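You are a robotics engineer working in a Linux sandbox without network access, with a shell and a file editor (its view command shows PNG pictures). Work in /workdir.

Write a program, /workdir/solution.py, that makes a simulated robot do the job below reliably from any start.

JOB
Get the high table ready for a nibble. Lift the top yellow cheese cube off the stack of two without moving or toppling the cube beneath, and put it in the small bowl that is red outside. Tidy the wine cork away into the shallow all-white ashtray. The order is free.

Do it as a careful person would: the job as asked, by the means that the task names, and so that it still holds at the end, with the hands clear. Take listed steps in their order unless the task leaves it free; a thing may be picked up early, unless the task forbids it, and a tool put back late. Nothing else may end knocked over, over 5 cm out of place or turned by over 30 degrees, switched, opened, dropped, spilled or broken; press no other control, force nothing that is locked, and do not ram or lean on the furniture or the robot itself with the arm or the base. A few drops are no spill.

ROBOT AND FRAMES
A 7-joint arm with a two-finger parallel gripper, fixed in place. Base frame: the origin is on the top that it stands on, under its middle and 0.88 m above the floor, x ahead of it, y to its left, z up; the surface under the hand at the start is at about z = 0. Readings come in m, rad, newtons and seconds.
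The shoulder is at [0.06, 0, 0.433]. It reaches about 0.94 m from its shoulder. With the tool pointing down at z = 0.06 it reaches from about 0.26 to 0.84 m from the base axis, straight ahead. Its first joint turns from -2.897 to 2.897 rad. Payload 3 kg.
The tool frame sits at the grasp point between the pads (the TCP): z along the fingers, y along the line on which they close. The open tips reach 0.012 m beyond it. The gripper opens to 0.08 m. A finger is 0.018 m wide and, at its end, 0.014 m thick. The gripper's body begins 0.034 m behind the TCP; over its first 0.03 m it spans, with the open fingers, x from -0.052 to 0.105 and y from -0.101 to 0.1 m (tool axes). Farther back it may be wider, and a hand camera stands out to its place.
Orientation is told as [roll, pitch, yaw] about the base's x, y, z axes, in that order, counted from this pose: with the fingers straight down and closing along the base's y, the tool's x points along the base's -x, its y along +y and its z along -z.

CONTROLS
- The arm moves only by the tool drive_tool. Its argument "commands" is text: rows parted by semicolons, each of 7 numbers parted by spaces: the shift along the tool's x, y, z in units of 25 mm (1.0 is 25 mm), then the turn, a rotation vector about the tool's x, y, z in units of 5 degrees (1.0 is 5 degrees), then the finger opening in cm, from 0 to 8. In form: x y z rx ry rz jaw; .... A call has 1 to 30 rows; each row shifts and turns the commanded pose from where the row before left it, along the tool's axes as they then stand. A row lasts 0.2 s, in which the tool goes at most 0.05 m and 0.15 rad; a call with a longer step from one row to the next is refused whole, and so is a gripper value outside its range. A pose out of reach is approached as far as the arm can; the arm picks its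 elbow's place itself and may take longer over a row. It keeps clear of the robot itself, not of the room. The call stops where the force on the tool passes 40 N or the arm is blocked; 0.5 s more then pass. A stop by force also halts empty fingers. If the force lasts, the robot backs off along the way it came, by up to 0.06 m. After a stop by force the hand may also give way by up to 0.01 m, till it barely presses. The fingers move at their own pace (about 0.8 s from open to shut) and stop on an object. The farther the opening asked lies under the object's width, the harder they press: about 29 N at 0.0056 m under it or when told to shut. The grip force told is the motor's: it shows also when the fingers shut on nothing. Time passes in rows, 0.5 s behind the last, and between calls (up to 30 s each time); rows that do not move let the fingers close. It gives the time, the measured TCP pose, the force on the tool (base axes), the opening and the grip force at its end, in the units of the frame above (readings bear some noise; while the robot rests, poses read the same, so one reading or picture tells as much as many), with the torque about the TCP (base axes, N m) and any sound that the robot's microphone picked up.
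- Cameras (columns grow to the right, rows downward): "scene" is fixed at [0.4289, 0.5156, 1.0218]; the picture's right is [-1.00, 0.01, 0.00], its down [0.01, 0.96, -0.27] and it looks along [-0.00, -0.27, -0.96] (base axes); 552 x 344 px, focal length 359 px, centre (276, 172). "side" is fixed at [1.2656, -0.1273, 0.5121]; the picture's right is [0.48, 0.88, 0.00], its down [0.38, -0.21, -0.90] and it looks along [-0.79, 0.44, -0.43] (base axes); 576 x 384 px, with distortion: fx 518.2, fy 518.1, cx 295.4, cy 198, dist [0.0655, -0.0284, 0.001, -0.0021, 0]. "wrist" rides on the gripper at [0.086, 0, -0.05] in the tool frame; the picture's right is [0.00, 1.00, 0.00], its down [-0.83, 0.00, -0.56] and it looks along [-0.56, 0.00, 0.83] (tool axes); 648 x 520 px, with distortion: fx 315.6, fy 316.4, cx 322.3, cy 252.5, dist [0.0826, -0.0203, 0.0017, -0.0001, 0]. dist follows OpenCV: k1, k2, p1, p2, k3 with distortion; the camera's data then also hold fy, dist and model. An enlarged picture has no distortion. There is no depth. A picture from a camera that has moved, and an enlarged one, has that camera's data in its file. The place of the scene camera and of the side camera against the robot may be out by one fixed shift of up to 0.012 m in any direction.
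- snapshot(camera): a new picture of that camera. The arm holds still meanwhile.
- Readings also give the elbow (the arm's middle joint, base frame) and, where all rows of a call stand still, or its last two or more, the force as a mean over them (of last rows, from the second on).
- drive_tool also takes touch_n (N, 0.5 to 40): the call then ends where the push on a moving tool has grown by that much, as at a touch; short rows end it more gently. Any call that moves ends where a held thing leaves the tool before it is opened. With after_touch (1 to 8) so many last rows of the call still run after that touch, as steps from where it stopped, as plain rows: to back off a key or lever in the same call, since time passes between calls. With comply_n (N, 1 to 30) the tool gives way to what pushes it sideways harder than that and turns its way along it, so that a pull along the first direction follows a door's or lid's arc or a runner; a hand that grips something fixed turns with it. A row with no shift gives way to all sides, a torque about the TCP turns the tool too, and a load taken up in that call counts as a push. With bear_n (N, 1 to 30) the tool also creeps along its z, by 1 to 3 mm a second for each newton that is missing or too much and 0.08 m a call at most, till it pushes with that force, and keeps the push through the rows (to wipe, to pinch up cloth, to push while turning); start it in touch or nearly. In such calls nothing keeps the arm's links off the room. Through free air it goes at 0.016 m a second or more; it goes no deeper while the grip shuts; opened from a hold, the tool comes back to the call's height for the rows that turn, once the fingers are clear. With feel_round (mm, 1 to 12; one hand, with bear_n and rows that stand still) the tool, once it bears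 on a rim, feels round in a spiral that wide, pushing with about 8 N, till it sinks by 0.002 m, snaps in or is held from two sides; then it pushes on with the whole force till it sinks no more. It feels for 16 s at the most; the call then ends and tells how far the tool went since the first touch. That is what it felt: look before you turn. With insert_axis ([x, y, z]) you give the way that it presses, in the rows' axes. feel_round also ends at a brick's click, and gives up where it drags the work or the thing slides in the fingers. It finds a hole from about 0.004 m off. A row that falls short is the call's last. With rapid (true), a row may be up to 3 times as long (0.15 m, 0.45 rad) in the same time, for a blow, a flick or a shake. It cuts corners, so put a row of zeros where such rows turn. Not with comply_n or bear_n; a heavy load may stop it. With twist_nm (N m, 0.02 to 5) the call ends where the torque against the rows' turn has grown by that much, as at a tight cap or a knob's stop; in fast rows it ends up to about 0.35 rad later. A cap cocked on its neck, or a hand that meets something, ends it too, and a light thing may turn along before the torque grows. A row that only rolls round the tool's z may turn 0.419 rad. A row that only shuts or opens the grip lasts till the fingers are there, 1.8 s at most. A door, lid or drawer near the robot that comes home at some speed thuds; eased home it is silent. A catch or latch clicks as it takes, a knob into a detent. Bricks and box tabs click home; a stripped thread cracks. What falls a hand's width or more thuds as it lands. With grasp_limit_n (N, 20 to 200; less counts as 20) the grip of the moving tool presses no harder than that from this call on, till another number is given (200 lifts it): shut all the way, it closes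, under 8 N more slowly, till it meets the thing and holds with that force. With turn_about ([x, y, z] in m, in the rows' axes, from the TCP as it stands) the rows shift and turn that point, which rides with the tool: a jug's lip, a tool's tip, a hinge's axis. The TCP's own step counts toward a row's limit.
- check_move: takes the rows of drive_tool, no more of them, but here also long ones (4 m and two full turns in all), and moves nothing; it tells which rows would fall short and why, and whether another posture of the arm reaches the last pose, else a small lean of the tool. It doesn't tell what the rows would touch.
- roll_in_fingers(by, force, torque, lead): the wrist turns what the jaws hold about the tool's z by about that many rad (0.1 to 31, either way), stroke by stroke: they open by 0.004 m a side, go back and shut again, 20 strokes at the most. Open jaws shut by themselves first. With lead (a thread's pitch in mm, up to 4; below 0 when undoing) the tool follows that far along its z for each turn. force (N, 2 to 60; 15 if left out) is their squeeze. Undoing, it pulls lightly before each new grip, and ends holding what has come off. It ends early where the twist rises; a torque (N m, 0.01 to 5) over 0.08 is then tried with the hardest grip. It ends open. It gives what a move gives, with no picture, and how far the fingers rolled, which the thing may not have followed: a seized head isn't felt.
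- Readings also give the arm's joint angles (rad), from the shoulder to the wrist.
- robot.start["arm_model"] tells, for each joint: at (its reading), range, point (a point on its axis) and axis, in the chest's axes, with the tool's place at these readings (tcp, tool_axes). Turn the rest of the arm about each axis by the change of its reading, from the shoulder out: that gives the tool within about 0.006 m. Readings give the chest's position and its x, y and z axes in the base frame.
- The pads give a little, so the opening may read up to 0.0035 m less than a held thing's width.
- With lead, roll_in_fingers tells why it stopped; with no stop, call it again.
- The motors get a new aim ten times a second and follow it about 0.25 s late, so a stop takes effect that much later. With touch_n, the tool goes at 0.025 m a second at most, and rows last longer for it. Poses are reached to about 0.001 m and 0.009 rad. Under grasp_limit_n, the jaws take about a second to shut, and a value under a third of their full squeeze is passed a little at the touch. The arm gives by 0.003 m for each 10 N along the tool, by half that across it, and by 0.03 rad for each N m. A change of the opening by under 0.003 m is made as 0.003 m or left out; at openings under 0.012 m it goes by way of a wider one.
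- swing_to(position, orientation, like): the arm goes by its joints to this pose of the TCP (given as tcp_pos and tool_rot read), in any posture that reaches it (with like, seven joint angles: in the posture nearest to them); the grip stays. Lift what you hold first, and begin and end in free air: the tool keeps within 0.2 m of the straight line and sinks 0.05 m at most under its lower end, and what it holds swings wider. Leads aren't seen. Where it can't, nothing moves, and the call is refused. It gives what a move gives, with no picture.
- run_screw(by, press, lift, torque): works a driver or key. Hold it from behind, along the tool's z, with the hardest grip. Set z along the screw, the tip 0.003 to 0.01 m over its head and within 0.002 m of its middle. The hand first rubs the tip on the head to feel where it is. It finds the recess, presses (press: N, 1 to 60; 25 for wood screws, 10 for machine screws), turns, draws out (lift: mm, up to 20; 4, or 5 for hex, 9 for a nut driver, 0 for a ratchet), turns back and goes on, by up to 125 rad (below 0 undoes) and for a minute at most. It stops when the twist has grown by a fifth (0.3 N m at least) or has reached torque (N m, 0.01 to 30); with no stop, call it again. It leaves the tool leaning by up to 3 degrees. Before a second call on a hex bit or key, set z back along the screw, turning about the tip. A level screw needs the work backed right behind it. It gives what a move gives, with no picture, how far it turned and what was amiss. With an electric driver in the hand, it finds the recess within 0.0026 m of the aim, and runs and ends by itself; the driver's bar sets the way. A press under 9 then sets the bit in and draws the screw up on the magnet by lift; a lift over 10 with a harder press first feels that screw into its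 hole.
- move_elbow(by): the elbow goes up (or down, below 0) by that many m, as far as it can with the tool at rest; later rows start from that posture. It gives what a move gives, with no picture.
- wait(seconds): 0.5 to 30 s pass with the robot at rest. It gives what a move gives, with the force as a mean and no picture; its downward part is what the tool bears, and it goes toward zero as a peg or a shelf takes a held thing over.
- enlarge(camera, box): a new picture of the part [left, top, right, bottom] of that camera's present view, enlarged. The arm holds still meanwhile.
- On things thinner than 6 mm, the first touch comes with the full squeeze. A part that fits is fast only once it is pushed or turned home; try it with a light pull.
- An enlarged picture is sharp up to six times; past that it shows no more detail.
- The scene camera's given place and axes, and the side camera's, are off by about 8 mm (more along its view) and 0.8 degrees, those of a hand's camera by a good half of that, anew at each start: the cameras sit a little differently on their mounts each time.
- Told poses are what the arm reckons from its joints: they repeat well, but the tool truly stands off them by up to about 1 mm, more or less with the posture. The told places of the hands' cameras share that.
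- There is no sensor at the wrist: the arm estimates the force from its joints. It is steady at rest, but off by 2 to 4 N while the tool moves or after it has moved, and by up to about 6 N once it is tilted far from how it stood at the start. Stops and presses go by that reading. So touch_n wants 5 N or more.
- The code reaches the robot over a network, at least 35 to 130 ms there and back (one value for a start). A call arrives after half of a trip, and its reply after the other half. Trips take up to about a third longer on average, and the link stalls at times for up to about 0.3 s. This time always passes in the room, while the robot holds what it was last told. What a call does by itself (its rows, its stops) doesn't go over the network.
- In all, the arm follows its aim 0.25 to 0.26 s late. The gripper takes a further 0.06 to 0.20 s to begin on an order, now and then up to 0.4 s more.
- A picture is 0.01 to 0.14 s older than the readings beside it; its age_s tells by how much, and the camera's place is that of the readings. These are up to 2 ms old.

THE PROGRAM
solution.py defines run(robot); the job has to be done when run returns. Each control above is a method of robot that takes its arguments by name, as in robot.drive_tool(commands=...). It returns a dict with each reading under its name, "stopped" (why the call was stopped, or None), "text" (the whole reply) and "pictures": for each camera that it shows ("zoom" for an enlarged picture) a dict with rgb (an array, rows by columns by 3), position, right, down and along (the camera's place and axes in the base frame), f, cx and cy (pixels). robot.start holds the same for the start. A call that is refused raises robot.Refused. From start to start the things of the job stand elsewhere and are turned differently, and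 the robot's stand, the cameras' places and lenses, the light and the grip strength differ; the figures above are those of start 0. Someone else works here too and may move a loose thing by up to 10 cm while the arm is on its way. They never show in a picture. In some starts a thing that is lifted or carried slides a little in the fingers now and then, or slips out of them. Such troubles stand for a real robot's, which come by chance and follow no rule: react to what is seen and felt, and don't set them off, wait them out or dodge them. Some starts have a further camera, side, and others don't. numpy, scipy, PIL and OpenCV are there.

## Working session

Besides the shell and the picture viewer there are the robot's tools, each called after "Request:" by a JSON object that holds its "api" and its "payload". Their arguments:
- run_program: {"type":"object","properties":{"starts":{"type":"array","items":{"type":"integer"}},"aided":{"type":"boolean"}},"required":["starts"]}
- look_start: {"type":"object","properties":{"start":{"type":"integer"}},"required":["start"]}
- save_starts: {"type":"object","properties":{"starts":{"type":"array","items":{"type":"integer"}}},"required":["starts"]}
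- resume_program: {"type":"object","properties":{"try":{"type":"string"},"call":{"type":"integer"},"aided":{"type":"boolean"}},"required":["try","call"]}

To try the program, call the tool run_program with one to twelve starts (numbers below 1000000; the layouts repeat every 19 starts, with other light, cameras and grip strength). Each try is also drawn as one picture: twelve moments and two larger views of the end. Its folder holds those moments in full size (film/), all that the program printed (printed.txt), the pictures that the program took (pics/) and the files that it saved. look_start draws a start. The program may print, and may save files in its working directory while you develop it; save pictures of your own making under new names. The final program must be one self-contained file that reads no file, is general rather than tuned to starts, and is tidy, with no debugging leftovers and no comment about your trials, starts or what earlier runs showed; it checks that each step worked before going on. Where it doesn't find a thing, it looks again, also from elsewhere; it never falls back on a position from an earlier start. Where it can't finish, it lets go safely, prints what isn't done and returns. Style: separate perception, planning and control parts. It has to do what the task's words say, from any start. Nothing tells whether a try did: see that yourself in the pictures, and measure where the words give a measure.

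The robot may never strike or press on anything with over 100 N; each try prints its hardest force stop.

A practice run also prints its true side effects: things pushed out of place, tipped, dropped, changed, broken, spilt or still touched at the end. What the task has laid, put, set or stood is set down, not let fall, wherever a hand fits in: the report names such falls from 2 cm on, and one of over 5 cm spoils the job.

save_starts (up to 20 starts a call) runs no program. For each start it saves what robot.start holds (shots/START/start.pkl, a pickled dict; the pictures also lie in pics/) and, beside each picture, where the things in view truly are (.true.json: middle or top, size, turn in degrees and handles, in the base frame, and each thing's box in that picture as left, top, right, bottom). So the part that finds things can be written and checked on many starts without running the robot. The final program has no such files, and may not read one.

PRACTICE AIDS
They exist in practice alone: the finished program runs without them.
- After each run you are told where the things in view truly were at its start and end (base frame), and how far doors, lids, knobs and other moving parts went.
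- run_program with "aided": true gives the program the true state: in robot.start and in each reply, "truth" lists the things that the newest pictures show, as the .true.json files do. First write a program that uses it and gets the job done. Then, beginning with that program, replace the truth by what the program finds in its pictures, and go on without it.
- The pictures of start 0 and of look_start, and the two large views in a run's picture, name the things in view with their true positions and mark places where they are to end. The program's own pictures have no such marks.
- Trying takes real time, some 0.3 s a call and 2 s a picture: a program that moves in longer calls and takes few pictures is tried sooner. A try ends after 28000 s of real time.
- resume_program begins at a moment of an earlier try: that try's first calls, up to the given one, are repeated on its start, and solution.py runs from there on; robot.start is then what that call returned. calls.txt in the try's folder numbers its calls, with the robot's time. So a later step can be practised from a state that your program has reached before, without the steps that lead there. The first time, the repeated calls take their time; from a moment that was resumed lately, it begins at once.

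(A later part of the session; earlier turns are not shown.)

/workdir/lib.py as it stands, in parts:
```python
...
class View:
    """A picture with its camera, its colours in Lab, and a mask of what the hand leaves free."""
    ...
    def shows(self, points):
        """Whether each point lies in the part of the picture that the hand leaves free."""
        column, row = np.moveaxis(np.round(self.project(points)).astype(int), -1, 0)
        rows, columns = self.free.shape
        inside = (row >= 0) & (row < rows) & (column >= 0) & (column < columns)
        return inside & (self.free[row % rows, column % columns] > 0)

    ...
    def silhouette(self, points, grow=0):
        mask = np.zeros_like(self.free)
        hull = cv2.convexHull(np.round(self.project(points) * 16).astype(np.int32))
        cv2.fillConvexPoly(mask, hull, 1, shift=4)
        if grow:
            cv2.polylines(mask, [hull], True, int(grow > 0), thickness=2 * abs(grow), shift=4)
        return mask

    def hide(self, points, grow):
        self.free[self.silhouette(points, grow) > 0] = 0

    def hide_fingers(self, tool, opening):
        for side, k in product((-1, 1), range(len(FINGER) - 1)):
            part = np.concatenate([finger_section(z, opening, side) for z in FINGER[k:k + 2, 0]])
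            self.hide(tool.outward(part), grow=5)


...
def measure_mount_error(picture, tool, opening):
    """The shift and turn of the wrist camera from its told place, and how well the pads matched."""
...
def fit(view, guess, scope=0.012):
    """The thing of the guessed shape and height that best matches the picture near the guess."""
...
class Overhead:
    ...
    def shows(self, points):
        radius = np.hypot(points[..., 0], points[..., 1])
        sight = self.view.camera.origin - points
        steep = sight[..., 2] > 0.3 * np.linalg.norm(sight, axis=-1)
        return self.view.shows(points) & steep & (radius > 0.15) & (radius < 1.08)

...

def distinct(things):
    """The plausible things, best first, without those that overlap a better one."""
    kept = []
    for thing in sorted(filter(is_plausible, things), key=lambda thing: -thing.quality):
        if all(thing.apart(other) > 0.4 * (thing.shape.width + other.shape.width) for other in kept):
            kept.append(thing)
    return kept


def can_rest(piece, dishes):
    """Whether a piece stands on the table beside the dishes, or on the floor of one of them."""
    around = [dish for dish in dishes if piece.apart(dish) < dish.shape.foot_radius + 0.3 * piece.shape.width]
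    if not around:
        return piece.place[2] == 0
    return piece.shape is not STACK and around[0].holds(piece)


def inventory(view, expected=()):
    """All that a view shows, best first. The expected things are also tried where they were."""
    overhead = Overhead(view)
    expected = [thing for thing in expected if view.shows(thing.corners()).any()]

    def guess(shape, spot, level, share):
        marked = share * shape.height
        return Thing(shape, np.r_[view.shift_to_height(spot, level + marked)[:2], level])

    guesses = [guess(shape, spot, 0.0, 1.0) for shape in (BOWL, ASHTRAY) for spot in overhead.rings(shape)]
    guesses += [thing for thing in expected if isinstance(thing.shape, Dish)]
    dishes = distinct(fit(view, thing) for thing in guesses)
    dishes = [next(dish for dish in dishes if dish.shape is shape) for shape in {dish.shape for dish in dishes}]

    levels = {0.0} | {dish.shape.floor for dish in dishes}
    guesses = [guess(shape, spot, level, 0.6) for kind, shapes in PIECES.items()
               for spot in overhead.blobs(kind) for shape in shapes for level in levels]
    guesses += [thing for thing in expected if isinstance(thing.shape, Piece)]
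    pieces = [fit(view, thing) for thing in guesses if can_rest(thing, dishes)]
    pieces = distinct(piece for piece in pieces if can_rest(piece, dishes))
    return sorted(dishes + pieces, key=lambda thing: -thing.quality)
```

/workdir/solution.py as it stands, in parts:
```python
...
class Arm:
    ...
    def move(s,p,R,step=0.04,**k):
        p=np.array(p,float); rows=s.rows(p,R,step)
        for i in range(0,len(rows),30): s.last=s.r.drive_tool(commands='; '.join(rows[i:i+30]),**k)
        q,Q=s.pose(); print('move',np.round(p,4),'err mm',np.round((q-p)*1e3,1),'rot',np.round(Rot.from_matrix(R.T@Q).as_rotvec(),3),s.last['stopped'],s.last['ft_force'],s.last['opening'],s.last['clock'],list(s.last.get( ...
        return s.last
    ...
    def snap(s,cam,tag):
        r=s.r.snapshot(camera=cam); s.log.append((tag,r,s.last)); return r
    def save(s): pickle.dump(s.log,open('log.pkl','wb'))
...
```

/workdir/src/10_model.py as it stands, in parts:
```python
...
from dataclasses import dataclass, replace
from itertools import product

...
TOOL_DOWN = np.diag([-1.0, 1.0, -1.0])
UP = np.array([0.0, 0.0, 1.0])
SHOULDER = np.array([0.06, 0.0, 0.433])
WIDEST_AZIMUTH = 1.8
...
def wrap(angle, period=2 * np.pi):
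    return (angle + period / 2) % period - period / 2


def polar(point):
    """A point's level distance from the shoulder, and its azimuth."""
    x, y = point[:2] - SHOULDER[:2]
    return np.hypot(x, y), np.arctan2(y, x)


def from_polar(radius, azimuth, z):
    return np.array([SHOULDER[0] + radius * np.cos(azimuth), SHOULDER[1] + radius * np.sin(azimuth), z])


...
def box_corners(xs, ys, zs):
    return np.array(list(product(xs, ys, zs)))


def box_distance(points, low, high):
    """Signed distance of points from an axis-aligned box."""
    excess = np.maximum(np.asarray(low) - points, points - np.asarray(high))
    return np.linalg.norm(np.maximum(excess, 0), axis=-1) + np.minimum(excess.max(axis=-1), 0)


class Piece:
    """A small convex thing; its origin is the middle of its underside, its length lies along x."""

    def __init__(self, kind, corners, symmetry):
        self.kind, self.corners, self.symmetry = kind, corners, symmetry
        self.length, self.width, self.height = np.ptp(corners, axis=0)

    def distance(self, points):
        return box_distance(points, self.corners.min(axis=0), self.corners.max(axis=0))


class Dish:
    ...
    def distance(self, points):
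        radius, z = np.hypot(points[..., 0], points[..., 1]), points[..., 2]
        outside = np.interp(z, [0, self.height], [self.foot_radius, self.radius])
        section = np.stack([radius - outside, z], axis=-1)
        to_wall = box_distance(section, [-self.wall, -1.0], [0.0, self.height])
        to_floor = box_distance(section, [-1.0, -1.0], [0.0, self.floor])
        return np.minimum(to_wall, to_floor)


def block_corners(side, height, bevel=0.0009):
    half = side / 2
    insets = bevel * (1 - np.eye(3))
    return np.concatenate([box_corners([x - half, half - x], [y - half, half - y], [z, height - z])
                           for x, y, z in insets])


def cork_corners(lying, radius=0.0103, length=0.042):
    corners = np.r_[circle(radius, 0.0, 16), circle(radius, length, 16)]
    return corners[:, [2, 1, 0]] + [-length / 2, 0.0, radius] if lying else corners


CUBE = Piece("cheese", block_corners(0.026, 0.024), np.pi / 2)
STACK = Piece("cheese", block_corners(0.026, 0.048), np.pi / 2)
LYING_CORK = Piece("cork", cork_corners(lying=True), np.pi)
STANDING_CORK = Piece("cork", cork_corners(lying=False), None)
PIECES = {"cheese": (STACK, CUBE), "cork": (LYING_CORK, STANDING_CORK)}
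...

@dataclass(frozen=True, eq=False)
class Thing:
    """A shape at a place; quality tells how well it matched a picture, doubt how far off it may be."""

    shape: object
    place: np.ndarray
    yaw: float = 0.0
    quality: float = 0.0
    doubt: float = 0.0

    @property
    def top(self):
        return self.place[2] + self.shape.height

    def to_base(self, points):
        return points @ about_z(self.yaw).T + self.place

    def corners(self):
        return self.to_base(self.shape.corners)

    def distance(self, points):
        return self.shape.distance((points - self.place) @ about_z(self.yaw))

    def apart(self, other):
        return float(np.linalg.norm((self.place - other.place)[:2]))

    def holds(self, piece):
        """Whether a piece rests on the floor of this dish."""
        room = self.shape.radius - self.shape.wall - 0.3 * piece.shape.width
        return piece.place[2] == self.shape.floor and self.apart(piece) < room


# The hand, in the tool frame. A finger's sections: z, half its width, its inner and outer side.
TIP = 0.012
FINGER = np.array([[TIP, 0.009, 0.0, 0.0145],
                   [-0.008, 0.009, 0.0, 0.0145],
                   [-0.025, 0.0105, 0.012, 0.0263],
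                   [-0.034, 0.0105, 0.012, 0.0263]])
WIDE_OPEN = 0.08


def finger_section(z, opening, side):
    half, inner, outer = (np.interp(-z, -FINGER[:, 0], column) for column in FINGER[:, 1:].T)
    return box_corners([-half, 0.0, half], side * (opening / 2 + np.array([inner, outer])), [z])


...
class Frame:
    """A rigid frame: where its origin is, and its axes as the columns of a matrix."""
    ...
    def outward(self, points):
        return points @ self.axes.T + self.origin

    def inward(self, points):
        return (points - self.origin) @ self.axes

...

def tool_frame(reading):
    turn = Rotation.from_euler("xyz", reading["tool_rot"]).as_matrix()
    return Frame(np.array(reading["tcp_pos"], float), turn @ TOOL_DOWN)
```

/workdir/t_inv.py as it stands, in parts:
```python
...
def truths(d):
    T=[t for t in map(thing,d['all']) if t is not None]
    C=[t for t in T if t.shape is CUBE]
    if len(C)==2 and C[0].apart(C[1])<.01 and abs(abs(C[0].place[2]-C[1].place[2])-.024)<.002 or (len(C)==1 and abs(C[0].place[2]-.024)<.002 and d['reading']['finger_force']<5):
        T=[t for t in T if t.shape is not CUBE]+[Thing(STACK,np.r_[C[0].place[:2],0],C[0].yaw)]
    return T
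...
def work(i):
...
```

View /workdir/viz/f.png

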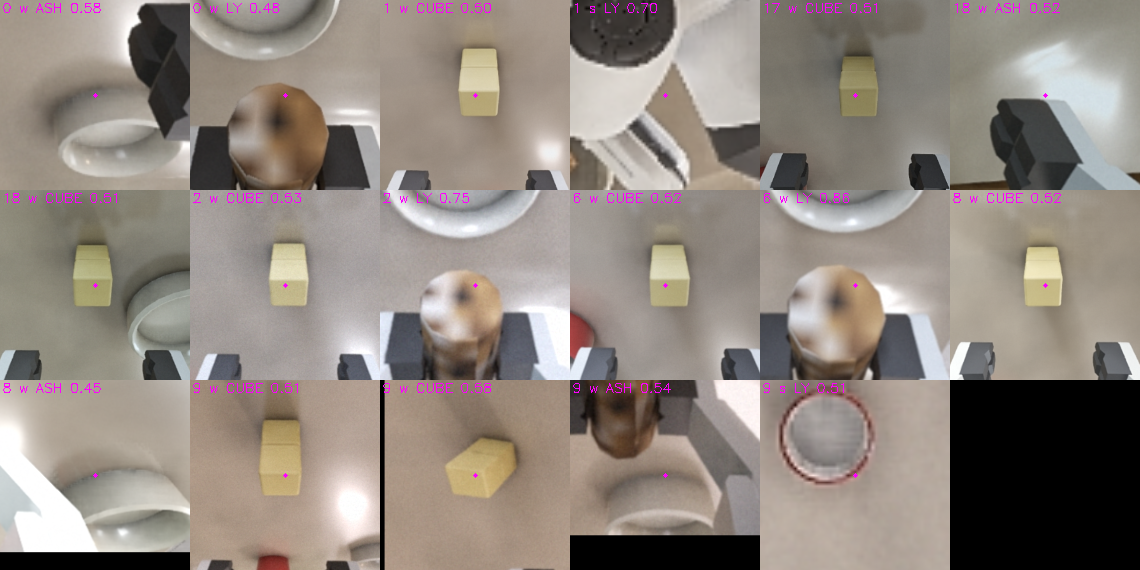

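```bash
cd /workdir && python - <<'E'
p='src/30_detect.py'; s=open(p).read()
a=s.index('def distinct'); b=s.index('def can_rest')
s=s[:a]+'''def distinct(view, things):
    """The plausible things, best first, without those that a better one covers in the picture."""
    kept, covered = [], np.zeros(view.free.shape, bool)
    for thing in sorted(filter(is_plausible, things), key=lambda thing: -thing.quality):
        area = view.silhouette(thing.corners()) > 0
        if area.any() and covered[area].mean() < 0.4:
            kept.append(thing)
            covered |= area
    return kept


'''+s[b:]
s=s.replace("distinct(fit(view, thing) for thing in guesses)","distinct(view, [fit(view, thing) for thing in guesses])")
s=s.replace("distinct(piece for piece in pieces if can_rest(piece, dishes))","distinct(view, [piece for piece in pieces if can_rest(piece, dishes)])")
s=s.replace('''    dishes = [next(dish for dish in dishes if dish.shape is shape) for shape in {dish.shape for dish in dishes}]
''','''    dishes = list({dish.shape: dish for dish in reversed(dishes)}.values())
''')
s=s.replace("dish.shape.foot_radius + 0.3 * piece.shape.width","dish.shape.foot_radius + 0.4 * piece.shape.width")
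open(p,'w').write(s)

p='src/10_model.py'; s=open(p).read()
s=s.replace('''    """A small convex thing; its origin is the middle of its underside, its length lies along x."""

    def __init__(self, kind, corners, symmetry):
        self.kind, self.corners, self.symmetry = kind, corners, symmetry
''','''    """A small convex thing; its origin is the middle of its underside, its length lies along x.

    It looks the same after a turn by symmetry, and the fingertips take it to grip_depth below its top.
    """

    def __init__(self, kind, corners, symmetry, grip_depth):
        self.kind, self.corners, self.symmetry, self.grip_depth = kind, corners, symmetry, grip_depth
''')
s=s.replace('''        radius, z = np.hypot(points[..., 0], points[..., 1]), points[..., 2]
''','''        """Signed distance of points from the wall."""
        radius, z = np.hypot(points[..., 0], points[..., 1]), points[..., 2]
''')
s=s.replace('''        section = np.stack([radius - outside, z], axis=-1)
        to_wall = box_distance(section, [-self.wall, -1.0], [0.0, self.height])
        to_floor = box_distance(section, [-1.0, -1.0], [0.0, self.floor])
        return np.minimum(to_wall, to_floor)
''','''        return box_distance(np.stack([radius - outside, z], axis=-1), [-self.wall, -1.0], [0.0, self.height])
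''')
s=s.replace("block_corners(0.026, 0.024), np.pi / 2)","block_corners(0.026, 0.024), np.pi / 2, grip_depth=0.016)")
s=s.replace("block_corners(0.026, 0.048), np.pi / 2)","block_corners(0.026, 0.048), np.pi / 2, grip_depth=0.016)")
s=s.replace("cork_corners(lying=True), np.pi)","cork_corners(lying=True), np.pi, grip_depth=0.018)")
s=s.replace("cork_corners(lying=False), None)","cork_corners(lying=False), None, grip_depth=0.022)")
a=s.index('def tool_frame')
s=s[:a]+'''@dataclass(frozen=True, eq=False)
class Pose:
    """A pose of the hand. With a positive lean the fingers slant towards the heading given by yaw."""

    position: np.ndarray
    yaw: float
    lean: float = 0.0
    roll: float = 0.0

    @cached_property
    def frame(self):
        turn = Rotation.from_euler("xyz", [self.roll, -self.lean, self.yaw])
        return Frame(self.position, turn.as_matrix() @ TOOL_DOWN)

    @property
    def twist(self):
        """The heading counted from straight away from the shoulder, within the last joint's range."""
        return wrap(self.yaw - polar(self.position)[1] - MIDDLE_TWIST) + MIDDLE_TWIST

    def at_height(self, z):
        return replace(self, position=np.r_[self.position[:2], z])


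@dataclass(frozen=True, eq=False)
class Hold:
    """A piece in the fingers: as it stood when it was taken, and the pose that took it."""

    piece: Thing
    grasp: Pose

    @cached_property
    def corners(self):
        """Its corners in the tool frame."""
        return self.grasp.frame.inward(self.piece.corners())
'''
s=s.replace("WIDE_OPEN = 0.08\n","WIDE_OPEN = 0.08\nMIDDLE_TWIST, TWIST_RANGE = 0.8, 2.6\n")
s=s.replace("from itertools import product","from functools import cached_property\nfrom itertools import islice, product")
open(p,'w').write(s)
E
cat > src/40_plan.py <<'E'


# ======================================================================================
# Planning
# ======================================================================================

HOVER = 0.09            # TCP height at which the hand and its load pass over everything
LOOKOUT = 0.17          # TCP height for a close look at one thing
LEANS = np.arange(0.0, 0.61, 0.05)
MOST_GRASP_LEAN = 0.3
LEAST_CLEARANCE = 0.003
ARM_LENGTH, WRIST_BEHIND, WRIST_ASIDE = 0.7194, 0.207, 0.088
STAND = ([-0.4, -0.19, -1.0], [0.17, 0.23, 0.105])
HAND_BODY = np.r_[box_corners([-0.019, 0.0, 0.019], np.linspace(-0.101, 0.101, 21), [-0.034]),
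                  box_corners(np.linspace(0.03, 0.105, 6), [-0.025, 0.0, 0.025], [-0.034]),
                  box_corners([-0.052], [-0.04, 0.0, 0.04], [-0.055])]


def spare_reach(pose):
    """How much farther the arm could stretch at this pose."""
    shoulder = pose.frame.inward(SHOULDER)
    return ARM_LENGTH - np.hypot(shoulder[2] + WRIST_BEHIND, np.hypot(*shoulder[:2]) - WRIST_ASIDE)


def lean_to_reach(dish):
    """The least lean with which the hand gets into a dish with ease."""
    inside, outwards = dish.place + UP * 0.03, polar(dish.place)[1]
    return next((lean for lean in LEANS if spare_reach(Pose(inside, outwards, lean)) > 0.008), LEANS[-1])


@cache
def hand_points(opening):
    sections = [finger_section(z, opening, side) for z in np.linspace(TIP, FINGER[-1, 0], 24) for side in (-1, 1)]
    return np.concatenate([HAND_BODY, *sections])


def clearance(pose, opening, obstacles, load=np.zeros((0, 3))):
    """The least distance of the hand and its load from anything, on the way straight down to a pose."""
    points = pose.frame.outward(np.r_[hand_points(opening), load])
    above_table = points[:len(HAND_BODY), 2].min()
    points = points + np.arange(0, HOVER - pose.position[2], 0.01)[:, None, None] * UP
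    return min(above_table, box_distance(points, *STAND).min(), *(thing.distance(points).min() for thing in obstacles))


def viewpoint(place, twist=0.0):
    """A pose from which the wrist camera looks down on a place."""
    radius, azimuth = polar(place)
    return Pose(from_polar(np.clip(radius - 0.01, 0.3, 0.78), azimuth, LOOKOUT), azimuth + twist)


def survey_poses(azimuth):
    """High poses on both sides of an azimuth, which also move the arm out of the scene camera's way."""
    headings = [azimuth + turn for turn in (0.0, 0.6, -0.6, -1.2, 1.2, -1.8) if abs(azimuth + turn) < WIDEST_AZIMUTH]
    return [Pose(from_polar(0.42, heading, 0.33), heading) for heading in headings]


def grasps(piece, wanted_lean, obstacles):
    """Poses and openings for taking a piece, the best first.

    The hand leans only about the line on which the fingers close, and as it will have to at the
    dish, so that the pads lie flat on the piece and the piece arrives level.
    """
    shape, ranked = piece.shape, []
    yaws = piece.yaw + np.arange(0, 2 * np.pi - 0.01, shape.symmetry or np.pi / 4)
    for yaw, lean in product(yaws, LEANS[LEANS < 0.46]):
        tips_below_tcp = TIP * np.cos(lean) + FINGER[0, 1] * np.sin(lean)
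        pose = Pose(np.r_[piece.place[:2], piece.top - shape.grip_depth + tips_below_tcp], yaw, lean)
        if abs(pose.twist - MIDDLE_TWIST) > TWIST_RANGE or spare_reach(pose) < 0.002:
            continue
        # The play beside the piece and the clearance outside the fingers are equally worth having.
        openings = [round(shape.width + 2 * play, 3) for play in (0.012, 0.008, 0.005, 0.0035)]
        room, opening = max((min((opening - shape.width) / 2, clearance(pose, opening, obstacles)), opening)
                            for opening in openings)
        if room >= LEAST_CLEARANCE / 2:
            cost = abs(pose.twist) + 3 * abs(lean - wanted_lean) + 0.03 / room
            ranked.append((cost, pose, opening))
    return [(pose, opening) for _, pose, opening in sorted(ranked, key=lambda entry: entry[0])]


def release_opening(hold):
    return round(hold.piece.shape.width + 0.005, 3)


def releases(hold, dish, obstacles):
    """Poses for setting a held piece down in a dish: as low, as level and as central as the hand fits."""
    radius, azimuth = polar(dish.place)

    def cost(choice):
        twist, lean, shift, gap = choice
        return abs(twist) / 0.15 + abs(lean - hold.grasp.lean) / 0.07 + abs(shift) / 0.005 + gap / 0.003

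    choices = product((0.0, 0.5, -0.5, 1.0, -1.0), LEANS, (0.0, 0.003, -0.003, 0.006, -0.006, -0.012, -0.018),
                      np.arange(0, 0.0141, 0.002))
    for twist, lean, shift, gap in sorted(choices, key=cost):
        turned = Pose(np.zeros(3), azimuth + twist, lean)
        corners = turned.frame.outward(hold.corners)
        underside = np.r_[corners[:, :2].mean(axis=0), corners[:, 2].min()]
        pose = replace(turned, position=from_polar(radius + shift, azimuth, dish.shape.floor + gap) - underside)
        if spare_reach(pose) > 0.003 and \
                clearance(pose, release_opening(hold), obstacles, hold.corners) >= LEAST_CLEARANCE:
            yield pose


def sweep(start, goal, step, bulge=0.0):
    """Poses at most a step apart that ease from start to goal, round the shoulder and bent aside by bulge."""
    first, last = (np.array([*polar(pose.position), pose.position[2], pose.twist, pose.lean, pose.roll])
                   for pose in (start, goal))
    change = last - first
    length = np.linalg.norm(change[:3] * [1, max(first[0], last[0]), 1]) + np.pi * abs(bulge)
    turn = abs(change[1] + change[3]) + abs(change[4]) + abs(change[5])
    aside = np.cross(UP, goal.position - start.position)
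    aside *= bulge / max(np.linalg.norm(aside), 1e-6)
    times = np.linspace(0, 1, 2 + int(1.5 * max(length / step, turn / 0.14)))[1:]
    poses = []
    for share in times ** 2 * (3 - 2 * times):
        radius, azimuth, z, twist, lean, roll = first + share * change
        poses.append(Pose(from_polar(radius, azimuth, z) + np.sin(np.pi * share) * aside, azimuth + twist, lean, roll))
    return poses


def bulge_round(start, goal, things):
    """The least bend of a way that keeps a load from passing right over other things."""
    def merit(bulge):
        way = sweep(start, goal, 0.03, bulge)
        if bulge and any(spare_reach(pose) < 0 or polar(pose.position)[0] < 0.3 for pose in way):
            return -np.inf
        gaps = [level_distance(pose.position, thing.place) - thing.shape.width / 2 for pose in way for thing in things]
        return min([0.035, *gaps]) - 0.05 * abs(bulge)

    return max((0.0, 0.04, -0.04, 0.08, -0.08), key=merit)
E
cat > src/50_control.py <<'E'


# ======================================================================================
# Control
# ======================================================================================

FAST, CAREFUL, SLOW = 0.045, 0.03, 0.008    # the longest step of a row
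ROWS_PER_CALL = 30
GRIP_FORCE, TOUCH_FORCE = 20, 8


class Setback(Exception):
    """A step did not work."""


class Slip(Setback):
    """The piece has left the fingers."""


class Arm:
    """Moves the hand, and knows from the readings where it is and whether it still holds its load."""

    def __init__(self, robot):
        self.robot, self.reading = robot, robot.start
        self.jaw = WIDE_OPEN
        self.hold = None

    @property
    def pose(self):
        roll, pitch, yaw = self.reading["tool_rot"]
        return Pose(np.array(self.reading["tcp_pos"], float), yaw, -pitch, roll)

    @property
    def opening(self):
        return self.reading["opening"]

    def commands(self, poses):
        rows, previous = [], self.pose.frame
        for frame in (pose.frame for pose in poses):
            shift = previous.inward(frame.origin) / 0.025
            turn = Rotation.from_matrix(previous.axes.T @ frame.axes).as_rotvec(degrees=True) / 5
            rows.append(" ".join(f"{value:.4f}" for value in (*shift, *turn, 100 * self.jaw)))
            previous = frame
        return "; ".join(rows)

    def drive(self, poses, **options):
        try:
            self.reading = self.robot.drive_tool(commands=self.commands(poses), **options)
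        except self.robot.Refused as refusal:
            raise Setback(f"a move was refused ({refusal})") from refusal
        if self.hold:
            self.check_hold()

    def check_hold(self):
        if self.reading["stopped"]:
            self.reading = {**self.robot.wait(seconds=1.0), "stopped": self.reading["stopped"]}
        if self.opening < 0.6 * self.hold.piece.shape.width:
            lost, self.hold = self.hold, None
            raise Slip(f"the {lost.piece.shape.kind} slipped out of the fingers")

    def can_reach(self, pose):
        """Whether the arm gets above a pose, and from there down to it."""
        way = sweep(self.pose, pose.at_height(HOVER), FAST)
        way = way[::-3][::-1] + [pose]
        try:
            return "would fall short" not in self.robot.check_move(commands=self.commands(way))
        except self.robot.Refused:
            return False

    def move(self, goal, step, bulge=0.0, tolerance=0.004):
        """Go to a pose through free air."""
        for _ in range(4):
            self.drive(sweep(self.pose, goal, step, bulge)[:ROWS_PER_CALL])
            if self.reading["stopped"]:
                raise Setback(f"a move was stopped ({self.reading['stopped']})")
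            error, bulge = np.linalg.norm(self.pose.position - goal.position), 0.0
            if error < tolerance:
                return
        if error > 0.006:
            raise Setback("a pose is out of reach")

    def rise(self):
        if self.pose.position[2] < HOVER - 0.005:
            self.move(self.pose.at_height(HOVER), SLOW)

    def travel(self, goal, bulge=0.0):
        self.rise()
        self.move(goal, CAREFUL if self.hold else FAST, bulge)

    def lower(self, goal):
        """Go gently straight down to a pose. Returns how far above it something holds the hand up."""
        if level_distance(self.pose.position, goal.position) > 0.002:
            self.move(goal.at_height(self.pose.position[2]), SLOW, tolerance=0.002)
        touched_at = np.inf
        for _ in range(4):
            self.drive(sweep(self.pose, goal, SLOW)[:ROWS_PER_CALL], touch_n=TOUCH_FORCE)
            height = self.pose.position[2] - goal.position[2]
            # The force reading can mimic a touch, so only a second stop at the same height counts.
            if height < 0.0015 or height > touched_at - 0.0015:
                break
            touched_at = height
        return height

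    def open(self, opening):
        self.jaw, self.hold = min(opening, WIDE_OPEN), None
        self.drive([self.pose])

    def grip(self, piece):
        """Shut the fingers on a piece, and check by their opening that they hold it as planned."""
        self.jaw = 0.0
        self.drive([self.pose], grasp_limit_n=GRIP_FORCE)
        if abs(self.opening - piece.shape.width) > 0.005:
            raise Setback(f"the fingers missed the {piece.shape.kind}")
        self.hold = Hold(replace(piece, place=np.r_[self.pose.position[:2], piece.place[2]]), self.pose)

    def let_go(self):
        """Open the fingers just enough to free what may be between them, and draw the hand up."""
        if self.jaw == 0:
            width = self.hold.piece.shape.width if self.hold else CUBE.width
            self.open(max(self.opening, width) + 0.005)
        self.rise()
E
cat > src/60_job.py <<'E'


# ======================================================================================
# The job
# ======================================================================================

ERRANDS = {"cheese": "bowl", "cork": "ashtray"}
LOWER_CUBE = "lower cube"
ATTEMPTS = 6
CLOSE_UP_DOUBT = 0.004


class Scout:
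    """Takes the pictures, and keeps track of the things by name."""

    def __init__(self, robot, arm):
        self.robot, self.arm = robot, arm
        self.mount_error, self.mount_quality = np.zeros(6), 0.4
        self.known = {}
        self.stack = None
        self.view_twist = 0.0
        self.leads = self.rough_sightings(robot.start["pictures"])

    def snapshot(self, camera):
        return self.robot.snapshot(camera=camera)["pictures"][camera]

    def wrist_view(self, picture=None):
        picture = picture or self.snapshot("wrist")
        tool, opening = self.arm.pose.frame, self.arm.opening
        if self.mount_quality < 0.85 and opening > WIDE_OPEN - 0.002:
            error, quality = measure_mount_error(picture, tool, opening)
            if quality > self.mount_quality:
                self.mount_error, self.mount_quality = error, quality
        view = View(picture, self.mount_error)
        view.hide_fingers(tool, opening)
        if self.arm.hold:
            load = tool.outward(self.arm.hold.corners)
            view.hide(np.r_[load, load - UP * 0.012], grow=10)
        return view

    def name_of(self, thing):
        if thing.shape is CUBE and self.stack and thing.apart(self.stack) < 0.012 + thing.doubt:
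            return LOWER_CUBE
        return thing.shape.kind

    def rough_sightings(self, pictures):
        views = View(pictures["scene"]), self.wrist_view(pictures["wrist"])
        things = [thing for view in views for thing in inventory(view)]
        return sorted(things, key=lambda thing: thing.doubt - thing.quality)

    def glance(self):
        """What the wrist camera shows from here, by name. Close-ups renew what is known."""
        view, seen = self.wrist_view(), {}
        for thing in inventory(view, self.known.values()):
            seen.setdefault(self.name_of(thing), thing)
        for name, thing in list(self.known.items()):
            if name not in seen and view.shows(thing.corners()).all():
                del self.known[name]
        close = {name: thing for name, thing in seen.items() if thing.doubt < CLOSE_UP_DOUBT}
        self.known.update(close)
        if "cheese" in close and close["cheese"].shape is STACK:
            self.stack = close["cheese"]
            self.known.pop(LOWER_CUBE, None)
        return seen

    def still_sees(self, thing):
        """Whether a thing stands where it stood a moment ago."""
        now = fit(self.wrist_view(), thing, scope=0.004)
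        return now.quality > 0.3 and now.apart(thing) < 0.004

    def places_to_look(self, name):
        """Where it was last, where the first pictures showed it, then what new pictures from elsewhere show."""
        def places(things):
            return [thing.place for thing in things if self.name_of(thing) == name][:3]

        first_leads = places(self.leads)
        self.leads = [thing for thing in self.leads if thing.shape.kind != name]
        if name in self.known:
            yield self.known[name].place
        yield from first_leads
        if name == "cheese" and self.stack:
            yield self.stack.place
        for pose in survey_poses(polar(self.arm.pose.position)[1]):
            self.arm.travel(pose)
            yield from places(self.rough_sightings({camera: self.snapshot(camera) for camera in ("scene", "wrist")}))

    def look_at(self, place):
        self.arm.travel(viewpoint(place, self.view_twist))
        return self.glance()

    def locate(self, name):
        """Find a thing and look at it from close by. Returns all that this last look shows."""
        visited = []
        for place in self.places_to_look(name):
            while all(level_distance(place, other) > 0.04 for other in visited):
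                visited.append(place)
                seen = self.look_at(place)
                if name in seen:
                    if level_distance(seen[name].place, place) < 0.07:
                        return seen
                    place = seen[name].place
        raise Setback(f"the {name} is nowhere to be seen")

    def others(self, *names):
        return [thing for name, thing in self.known.items() if name not in names]


class Job:
    """Picks and places the pieces, checks each step, and tries again where one did not work."""

    def __init__(self, robot):
        self.arm = Arm(robot)
        self.scout = Scout(robot, self.arm)

    def approach(self, name, plan, leeway):
        """Bring the hand down to the pose that plan(thing) gives for a thing, following it if it moves.

        A touch may end the way down up to leeway above that pose. Returns the thing.
        """
        doubted = None
        for _ in range(ATTEMPTS):
            thing = self.scout.known.get(name) or self.scout.locate(name)[name]
            above = plan(thing).at_height(HOVER)
            self.arm.rise()
            bulge = bulge_round(self.arm.pose, above, self.scout.others(name)) if self.arm.hold else 0.0
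            self.arm.travel(above, bulge)
            now = self.scout.glance().get(name)
            if now is None or now.doubt >= CLOSE_UP_DOUBT:
                self.scout.known[name] = now or thing
                self.scout.locate(name)
            elif now.apart(thing) < 0.015 and now.shape is thing.shape:
                arrived = self.arm.lower(plan(now)) < leeway
                if arrived and ((doubted and doubted.apart(now) < 0.003) or self.scout.still_sees(now)):
                    return now
                doubted = now if arrived else None
                self.arm.rise()
        raise Setback(f"the hand does not get down to the {name}")

    def pick(self, name, dish):
        wanted_lean = min(lean_to_reach(dish), MOST_GRASP_LEAN)

        def plan(piece):
            for pose, opening in grasps(piece, wanted_lean, self.scout.others(name))[:12]:
                if self.arm.can_reach(pose):
                    self.arm.jaw = opening
                    return pose
            raise Setback(f"the fingers cannot get round the {name}")

        self.scout.locate(name)
        piece = self.approach(name, plan, leeway=0.003)
        if piece.shape is STACK:
            lower = replace(piece, shape=CUBE)
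            self.arm.grip(replace(lower, place=piece.place + UP * CUBE.height))
            self.scout.known[LOWER_CUBE] = lower
        else:
            self.arm.grip(piece)
        del self.scout.known[name]
        self.arm.rise()

    def place(self, dish_name):
        hold = self.arm.hold

        def plan(dish):
            for pose in islice(releases(hold, dish, self.scout.others(hold.piece.shape.kind)), 12):
                if self.arm.can_reach(pose):
                    return pose
            raise Setback(f"the hand cannot get into the {dish_name}")

        # A piece that has slid down in the fingers meets the floor of the dish early.
        self.approach(dish_name, plan, leeway=hold.piece.shape.grip_depth)
        self.arm.let_go()

    def put_back(self):
        """Set a piece that cannot be delivered down where it came from."""
        hold = self.arm.hold
        self.arm.travel(hold.grasp.at_height(HOVER))
        self.arm.lower(hold.grasp.at_height(hold.grasp.position[2] - hold.piece.place[2]))
        self.scout.known[hold.piece.shape.kind] = hold.piece

    def recover(self):
        """After a setback, get the hand empty and clear of everything."""
        for _ in range(3):
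            try:
                if self.arm.hold:
                    self.put_back()
                self.arm.let_go()
                return
            except Setback as setback:
                print(f"Trouble: {setback}.")

    def is_in(self, name, dish_name):
        seen = self.scout.locate(dish_name)
        return name in seen and seen[dish_name].holds(seen[name])

    def put_away(self, name, dish_name):
        """Get a piece into its dish. Returns whether it was seen lying there."""
        setbacks = 0
        for attempt in range(ATTEMPTS + 1):
            self.arm.jaw = WIDE_OPEN
            self.scout.view_twist = (0.0, 0.0, 0.8, -0.8)[setbacks % 4]
            try:
                if self.is_in(name, dish_name):
                    return True
                if attempt < ATTEMPTS:
                    self.pick(name, self.scout.known[dish_name])
                    self.place(dish_name)
            except Setback as setback:
                print(f"Trouble: {setback}.")
                if isinstance(setback, Slip):
                    self.scout.known[name] = Thing(PIECES[name][-1], np.r_[self.arm.pose.position[:2], 0.0])
                setbacks += 1
                self.recover()
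        return False

    def withdraw(self):
        """Raise the hand over the stack's place, and tell whether the lower cube still stands there."""
        try:
            place = self.scout.stack.place if self.scout.stack else self.arm.pose.position
            seen = self.scout.look_at(place)
            return LOWER_CUBE in seen or "cheese" in seen and seen["cheese"].shape is STACK
        except Setback as setback:
            print(f"Trouble: {setback}.")
            return False


def run(robot):
    job = Job(robot)
    for name, dish_name in ERRANDS.items():
        if job.put_away(name, dish_name):
            print(f"The {name} is in the {dish_name}.")
        else:
            print(f"Not done: the {name} is not in the {dish_name}.")
    if not job.withdraw():
        print("The lower cube was not seen in its place.")
E
python - <<'E'
p='/workdir/src/10_model.py'; s=open(p).read()
s=s.replace("from functools import cached_property","from functools import cache, cached_property")
s=s.replace('''def polar(point)''','''def level_distance(one, other):
    return float(np.hypot(*(one[:2] - other[:2])))


def polar(point)''')
s=s.replace("return float(np.linalg.norm((self.place - other.place)[:2]))","return level_distance(self.place, other.place)")
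open(p,'w').write(s)
E
cat > build.sh <<'E'
cd /workdir
python - <<'P'
import glob
parts=[open(f).read().strip('\n') for f in sorted(glob.glob('src/*.py'))]
text='\n\n\n'.join(parts)+'\n'
open('final.py','w').write(text)
open('lib.py','w').write(text+'''

def tool_frame(reading):
    roll, pitch, yaw = reading["tool_rot"]
    return Pose(np.array(reading["tcp_pos"], float), yaw, -pitch, roll).frame
''')
open('debug_solution.py','w').write(text+'\n\n'+open('debug_tail.py').read())
P
E
cat > debug_tail.py <<'E'
_run = run
def run(robot):
    import pickle, time, traceback
    out = open('trace.txt', 'w'); log = []
    np.set_printoptions(precision=4, suppress=True, linewidth=200)
    names = {id(v): k for k, v in globals().items() if isinstance(v, (Piece, Dish))}
    def say(*a): print(*a, file=out, flush=True)
    def tell(t): return f"{names[id(t.shape)]}{t.place} y{np.degrees(t.yaw):.0f} q{t.quality:.2f}"
    class Spy:
        Refused = robot.Refused; start = robot.start; last = robot.start
        def __getattr__(s, name):
            def call(**k):
                r = getattr(robot, name)(**k)
                if name in ('drive_tool', 'wait'):
                    Spy.last = r
                    say(name, k.get('commands', '').count(';') + 1, {a: b for a, b in k.items() if a != 'commands'}, r['clock'], r['tcp_pos'], r['tool_rot'], 'F', r['ft_force'], 'w', r['opening'], r['finger_force'], r['stopped'], [x for x in r if x not in robot.start and x not in ('stopped','text')], r.get('sound',''))
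                elif name == 'snapshot': log.append((k['camera'], r, Spy.last)); say('snap', len(log) - 1, k['camera'])
                else: say(name, r['text'][:160].replace('\n', ' | '))
                return r
            return call
    inv, ft = inventory, Scout.still_sees
    def inventory2(*a):
        t = time.process_time(); r = inv(*a); say('   sees', '; '.join(map(tell, r)), '%.1fs' % (time.process_time() - t)); return r
    def still(s, t):
        r = ft(s, t); say('   still_sees', r)
        if not r: print('still_sees false', t.shape.kind)
        return r
    globals()['inventory'] = inventory2; Scout.still_sees = still
    try: _run(Spy())
    except Exception: traceback.print_exc(); say(traceback.format_exc()); raise
    finally:
        pickle.dump(log, open('log.pkl', 'wb')); print('pics', len(log), 'clock', Spy.last['clock'])
        globals()['inventory'] = inv; Scout.still_sees = ft
E
sh build.sh; python t_inv.py | tail -22; cp debug_solution.py solution.py
```

```text
time [0.43 1.1 ]
BOWL  scene  {'BOWL': 89, None: 3} q [0.51 0.72 0.92] err [12.82 34.55] 
BOWL  near   {'BOWL': 56} q [0.61 0.76 0.92] err [0.91 3.5 ] []
BOWL  mid    {'BOWL': 13} q [0.96 0.97 0.99] err [1.34 4.59] 
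BOWL  far    {'BOWL': 55} q [0.49 0.9  0.99] err [ 4.14 14.6 ] 
ASH   scene  {'ASH': 84, None: 8} q [0.55 0.88 1.  ] err [13.48 34.9 ] 
ASH   near   {'ASH': 59, None: 1} q [0.67 0.69 0.74] err [0.98 1.8 ] [(6, 'ashtray_in', None)]
ASH   mid    {'ASH': 16} q [0.71 0.73 0.8 ] err [1.96 3.21] 
ASH   far    {'ASH': 36, None: 1} q [0.61 0.67 0.82] err [ 3.84 25.98] 
STACK scene  {'STACK': 70, 'CUBE': 11} q [1. 1. 1.] err [13.32 34.2 ] 
STACK near   {'STACK': 37} q [0.46 0.9  1.  ] err [0.98 2.32] []
STACK mid    {'STACK': 26} q [0.94 0.99 1.  ] err [1.33 4.55] 
STACK far    {'STACK': 23} q [0.98 0.99 1.  ] err [2.73 4.18] 
CUBE  scene  {'CUBE': 15, None: 5, 'STACK': 2} q [0.53 0.63 1.  ] err [13.07 25.35] 
CUBE  near   {'CUBE': 22, None: 1} q [0.5  0.68 0.88] err [0.82 1.69] [(5, 'top_lift', None)]
CUBE  mid    {'CUBE': 16, None: 2} q [0.98 1.   1.  ] err [1.36 2.3 ] 
LY    scene  {'LY': 77, 'ST': 3, None: 12} q [0.8  0.94 1.  ] err [12.04 35.45] 
LY    near   {'LY': 47, None: 1} q [0.6  0.77 0.85] err [0.99 3.92] [(0, 'cork_pre', None)]
LY    mid    {'LY': 40, None: 1} q [0.65 0.67 0.86] err [1.7  4.14] 
LY    far    {'LY': 9} q [0.59 0.81 0.95] err [2.32 5.75] 
[(4, 'start', 'LY', 0.8, 0.013), (9, 'start', 'LY', 0.53, 0.06), (9, 'start', 'ST', 0.48, 0.059), (110, 'start', 'ASH', 0.46, 0.019), (118, 'start', 'ST', 0.56, 0.02), (121, 'start', 'CUBE', 0.74, 0.056), (145, 'start', 'LY', 0.63, 0.013), (145, 'start', 'LY', 0.59, 0.009), (149, 'start', 'ST', 0.73, 0.015), (150, 'start', 'ASH', 0.46, 0.013), (153, 'start', 'ST', 0.67, 0.014), (156, 'start', 'LY', 0.52, 0.054), (158, 'start', 'LY', 0.73, 0.045), (0, 'top_look', 'ASH', 0.58, 0.007), (0, 'ashtray_look2', 'LY', 0.48, 0.003), (1, 'end', 'LY', 0.7, 0.061), (18, 'ramekin_look', 'ASH', 0.52, 0.004), (2, 'ashtray_look2', 'LY',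 0.75, 0.003), (6, 'ashtray_look2', 'LY', 0.86, 0.003), (8, 'top_lift', 'ASH', 0.45, 0.004), (9, 'cork_lift', 'ASH', 0.54, 0.004), (9, 'end', 'LY', 0.51, 0.06)]
```

Request:
{"api": "run_program", "payload": {"starts": [0,9]}}

```text
start 0: the program ran to its end; ended at 71 s after 46 calls; force stops 0; side effects: none; picture: runs/008_start0/film.png
truly, at the start (base frame, m): hard cheese cube middle [0.426, 0.231, 0.036], turned 130.0 degrees; ramekin middle [0.704, 0.111, 0.021], turned -72.0 degrees; wine cork middle [0.301, 0.335, 0.01], turned 130.0 degrees; white ashtray middle [0.644, 0.558, 0.014], turned -72.0 degrees; hard cheese cube middle [0.426, 0.231, 0.012], turned 130.0 degrees
truly, at the end (base frame, m): hard cheese cube middle [0.703, 0.112, 0.017], turned 99.0 degrees; ramekin middle [0.704, 0.111, 0.021], turned -72.0 degrees; wine cork middle [0.644, 0.557, 0.019], turned 134.0 degrees; white ashtray middle [0.644, 0.558, 0.014], turned -72.0 degrees; hard cheese cube middle [0.426, 0.231, 0.012], turned 130.0 degrees
truly, parts that move: near black bar stool seat turns from 0 (shut) to 360 (open) degrees: -0 at the start, -0 to -0 on the way, -0 at the end; far beige bar stool seat turns from 0 (shut) to 360 (open) degrees: 0 at the start, 0 to 0 on the way, 0 at the end; near beige bar stool seat turns from 0 (shut) to 360 (open) degrees: 0 at the start, 0 to 0 on the way, 0 at the end
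The cheese is in the bowl.
The cork is in the ashtray.
pics 15 clock 70.4

start 9: the program ran to its end; ended at 161 s after 90 calls; force stops 0; side effects: none; picture: runs/008_start9/film.png
truly, at the start (base frame, m): hard cheese cube middle [0.408, 0.278, 0.036], turned 138.0 degrees; ramekin middle [0.682, 0.549, 0.021], turned 112.0 degrees; wine cork middle [0.27, 0.363, 0.01], turned 138.0 degrees; white ashtray middle [0.465, 0.63, 0.014], turned -31.0 degrees; hard cheese cube middle [0.408, 0.278, 0.012], turned 138.0 degrees
truly, at the end (base frame, m): hard cheese cube middle [0.682, 0.549, 0.017], turned 131.0 degrees; ramekin middle [0.682, 0.549, 0.021], turned 112.0 degrees; wine cork middle [0.464, 0.627, 0.019], turned 148.0 degrees; white ashtray middle [0.465, 0.63, 0.014], turned -31.0 degrees; hard cheese cube middle [0.408, 0.278, 0.012], turned 139.0 degrees
truly, parts that move: near beige bar stool seat turns from 0 (shut) to 360 (open) degrees: 0 at the start, 0 to 0 on the way, 0 at the end; far beige bar stool seat turns from 0 (shut) to 360 (open) degrees: 0 at the start, 0 to 0 on the way, 0 at the end
Trouble: the cheese is nowhere to be seen.
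Trouble: the cheese is nowhere to be seen.
The cheese is in the bowl.
The cork is in the ashtray.
pics 41 clock 160.5
```

```bash
cd /workdir && cut -c1-230 runs/008_start9/trace.txt | head -60
```

```text
   sees STACK[0.4013 0.2712 0.    ] y49 q1.00; LYING_CORK[0.2627 0.3581 0.    ] y48 q1.00; ASHTRAY[0.4587 0.6277 0.    ] y-0 q1.00; BOWL[0.682 0.545 0.   ] y0 q0.72; LYING_CORK[0.6875 0.5909 0.    ] y-6 q0.53; STANDING_CORK[0.6427
   sees STACK[0.4089 0.2778 0.    ] y48 q0.99; BOWL[0.6826 0.5476 0.    ] y0 q0.95; LYING_CORK[0.2727 0.3615 0.    ] y52 q0.77 0.7s
drive_tool 13 {} 5.3 [0.6455, 0.5148, 0.1707] [0.0, -0.002, 0.723] F [0.4, -1.4, 0.6] w 0.0799 0.0 None ["joints allow a turn about the tool's z of"] 
snap 0 wrist
   sees BOWL[0.6826 0.5502 0.    ] y-0 q0.96 0.3s
drive_tool 12 {} 8.7 [0.4004, 0.2723, 0.1702] [0.003, -0.004, 0.669] F [1.0, 0.2, 0.1] w 0.0799 0.0 None ["joints allow a turn about the tool's z of"] 
snap 1 wrist
   sees STACK[0.4086 0.2785 0.    ] y48 q1.00; LYING_CORK[0.2703 0.3635 0.    ] y47 q0.93; BOWL[0.6819 0.5482 0.    ] y-0 q0.92; ASHTRAY[0.4646 0.6298 0.    ] y-0 q0.56 0.5s
check_move every row is in reach
drive_tool 6 {} 11.4 [0.4086, 0.2779, 0.0904] [0.002, -0.295, 0.834] F [0.6, -0.2, 0.0] w 0.05 0.1 None ["joints allow a turn about the tool's z of"] 
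snap 2 wrist
   sees STACK[0.4087 0.2798 0.    ] y51 q0.99; BOWL[0.6848 0.5521 0.    ] y-0 q0.71 0.3s
check_move every row is in reach
drive_tool 9 {'touch_n': 8} 14.8 [0.4092, 0.2795, 0.0459] [0.0, -0.298, 0.89] F [-0.4, -0.9, 0.6] w 0.05 0.0 None ["joints allow a turn about the tool's z of"] 
snap 3 wrist
   still_sees True
drive_tool 1 {'grasp_limit_n': 20} 16.9 [0.4093, 0.2795, 0.046] [0.0, -0.299, 0.899] F [-0.3, -1.2, 0.7] w 0.0252 21.3 None ['mean force', "joints allow a turn about the tool's z of"] 
drive_tool 9 {} 19.4 [0.4083, 0.2795, 0.0896] [0.0, -0.299, 0.899] F [0.2, -1.3, 0.0] w 0.0252 21.2 None ["joints allow a turn about the tool's z of"] 
check_move every row is in reach
drive_tool 20 {} 24.2 [0.6833, 0.5495, 0.0903] [-0.003, -0.349, 0.724] F [-0.2, -0.3, 0.1] w 0.0252 21.1 None ["joints allow a turn about the tool's z of"] 
snap 4 wrist
   sees BOWL[0.6823 0.55   0.    ] y-0 q0.70 0.2s
check_move every row is in reach
drive_tool 10 {'touch_n': 8} 27.8 [0.6815, 0.5495, 0.0384] [-0.003, -0.349, 0.724] F [-0.7, -1.1, 0.2] w 0.0252 21.1 None ["joints allow a turn about the tool's z of"] 
snap 5 wrist
   still_sees True
drive_tool 1 {} 29.0 [0.6815, 0.5495, 0.0383] [-0.003, -0.351, 0.724] F [-0.6, -1.1, 0.7] w 0.031 0.0 None ['mean force', "joints allow a turn about the tool's z of"] 
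drive_tool 10 {} 31.6 [0.6817, 0.5497, 0.0891] [-0.004, -0.349, 0.724] F [-0.6, -1.2, -0.2] w 0.031 0.0 None ["joints allow a turn about the tool's z of"] 
drive_tool 4 {} 33.0 [0.6446, 0.5156, 0.1707] [0.005, -0.004, 0.721] F [0.2, -0.4, -0.3] w 0.0796 0.0 None ["joints allow a turn about the tool's z of"] 
snap 6 wrist
   sees BOWL[0.683 0.55  0.   ] y-0 q0.97 0.3s
drive_tool 12 {} 36.5 [0.4014, 0.274, 0.1705] [-0.002, 0.002, 0.675] F [0.3, -0.7, 0.0] w 0.0796 0.0 None ["joints allow a turn about the tool's z of"] 
snap 7 wrist
   sees CUBE[0.4087 0.2788 0.    ] y49 q1.00; BOWL[0.6829 0.5491 0.    ] y-0 q0.93; LYING_CORK[0.2701 0.364  0.    ] y48 q0.90; ASHTRAY[0.4649 0.6304 0.    ] y-0 q0.56 0.6s
drive_tool 6 {} 39.1 [0.3873, 0.2624, 0.3297] [-0.002, -0.002, 0.677] F [-0.1, -1.7, 0.4] w 0.0796 0.0 None ["joints allow a turn about the tool's z of"] 
snap 8 scene
snap 9 wrist
   sees ASHTRAY[0.4586 0.6277 0.    ] y-0 q1.00; STACK[0.4026 0.2726 0.    ] y45 q1.00; LYING_CORK[0.2628 0.3577 0.    ] y48 q1.00; CUBE[0.6794 0.5444 0.005 ] y44 q1.00; BOWL[0.6756 0.5411 0.    ] y0 q0.73; LYING_CORK[0.6862 0.590
   sees CUBE[0.4092 0.2784 0.    ] y48 q1.00; LYING_CORK[0.271  0.3629 0.    ] y50 q0.94; ASHTRAY[0.4655 0.6297 0.    ] y-0 q0.85; BOWL[0.6837 0.549  0.    ] y-0 q0.82 0.7s
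drive_tool 14 {} 44.7 [0.6453, 0.516, 0.17] [0.002, 0.003, 0.719] F [0.7, -1.4, 0.7] w 0.0796 0.1 None ["joints allow a turn about the tool's z of"] 
snap 10 wrist
   sees BOWL[0.6826 0.55   0.    ] y-0 q0.96 0.4s
drive_tool 20 {} 49.9 [0.182, 0.4, 0.3286] [0.004, -0.002, 1.276] F [0.3, -1.0, -0.1] w 0.0796 0.1 None ["joints allow a turn about the tool's z of"] 
snap 11 scene
snap 12 wrist
   sees ASHTRAY[0.4587 0.6277 0.    ] y-0 q1.00; STACK[0.4024 0.2726 0.    ] y48 q1.00; LYING_CORK[0.2625 0.3579 0.    ] y51 q1.00; CUBE[0.6794 0.5446 0.005 ] y44 q1.00; BOWL[0.6804 0.5469 0.    ] y0 q0.73 1.1s
   sees CUBE[0.4081 0.2789 0.    ] y48 q1.00; LYING_CORK[0.2695 0.3644 0.    ] y47 q0.96; BOWL[0.6823 0.5492 0.    ] y0 q0.89; ASHTRAY[0.4588 0.6229 0.    ] y-0 q0.88 0.6s
drive_tool 17 {} 56.0 [0.4806, 0.0329, 0.3314] [-0.004, -0.004, 0.08] F [1.6, -0.6, 0.2] w 0.0796 0.1 None ["joints allow a turn about the tool's z of"] 
snap 13 scene
snap 14 wrist
   sees ASHTRAY[0.4587 0.6277 0.    ] y0 q1.00; CUBE[0.6795 0.5446 0.005 ] y43 q1.00; STACK[0.4024 0.2725 0.    ] y49 q1.00; LYING_CORK[0.2629 0.3576 0.    ] y43 q1.00; BOWL[0.6811 0.5467 0.    ] y0 q0.68 1.1s
   sees CUBE[0.4101 0.2775 0.    ] y49 q0.98 0.6s
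drive_tool 9 {} 60.3 [0.4237, -0.2101, 0.3297] [0.005, -0.005, -0.52] F [0.7, 0.2, 0.9] w 0.0796 0.1 None ["joints allow a turn about the tool's z of"] 
snap 15 scene
snap 16 wrist
   sees ASHTRAY[0.4587 0.6277 0.    ] y-0 q1.00; CUBE[0.6795 0.5446 0.005 ] y43 q1.00; STACK[0.4023 0.2726 0.    ] y46 q1.00; LYING_CORK[0.2626 0.3579 0.    ] y47 q1.00; BOWL[0.6811 0.5468 0.    ] y-0 q0.65 1.1s
   sees ASHTRAY[ 0.3755 -0.5063  0.    ] y0 q0.50 0.5s
drive_tool 9 {} 64.6 [0.2409, -0.3778, 0.3307] [-0.005, 0.002, -1.129] F [0.9, -0.4, -0.6] w 0.0796 0.0 None ["joints allow a turn about the tool's z of"] 
snap 17 scene
snap 18 wrist
```

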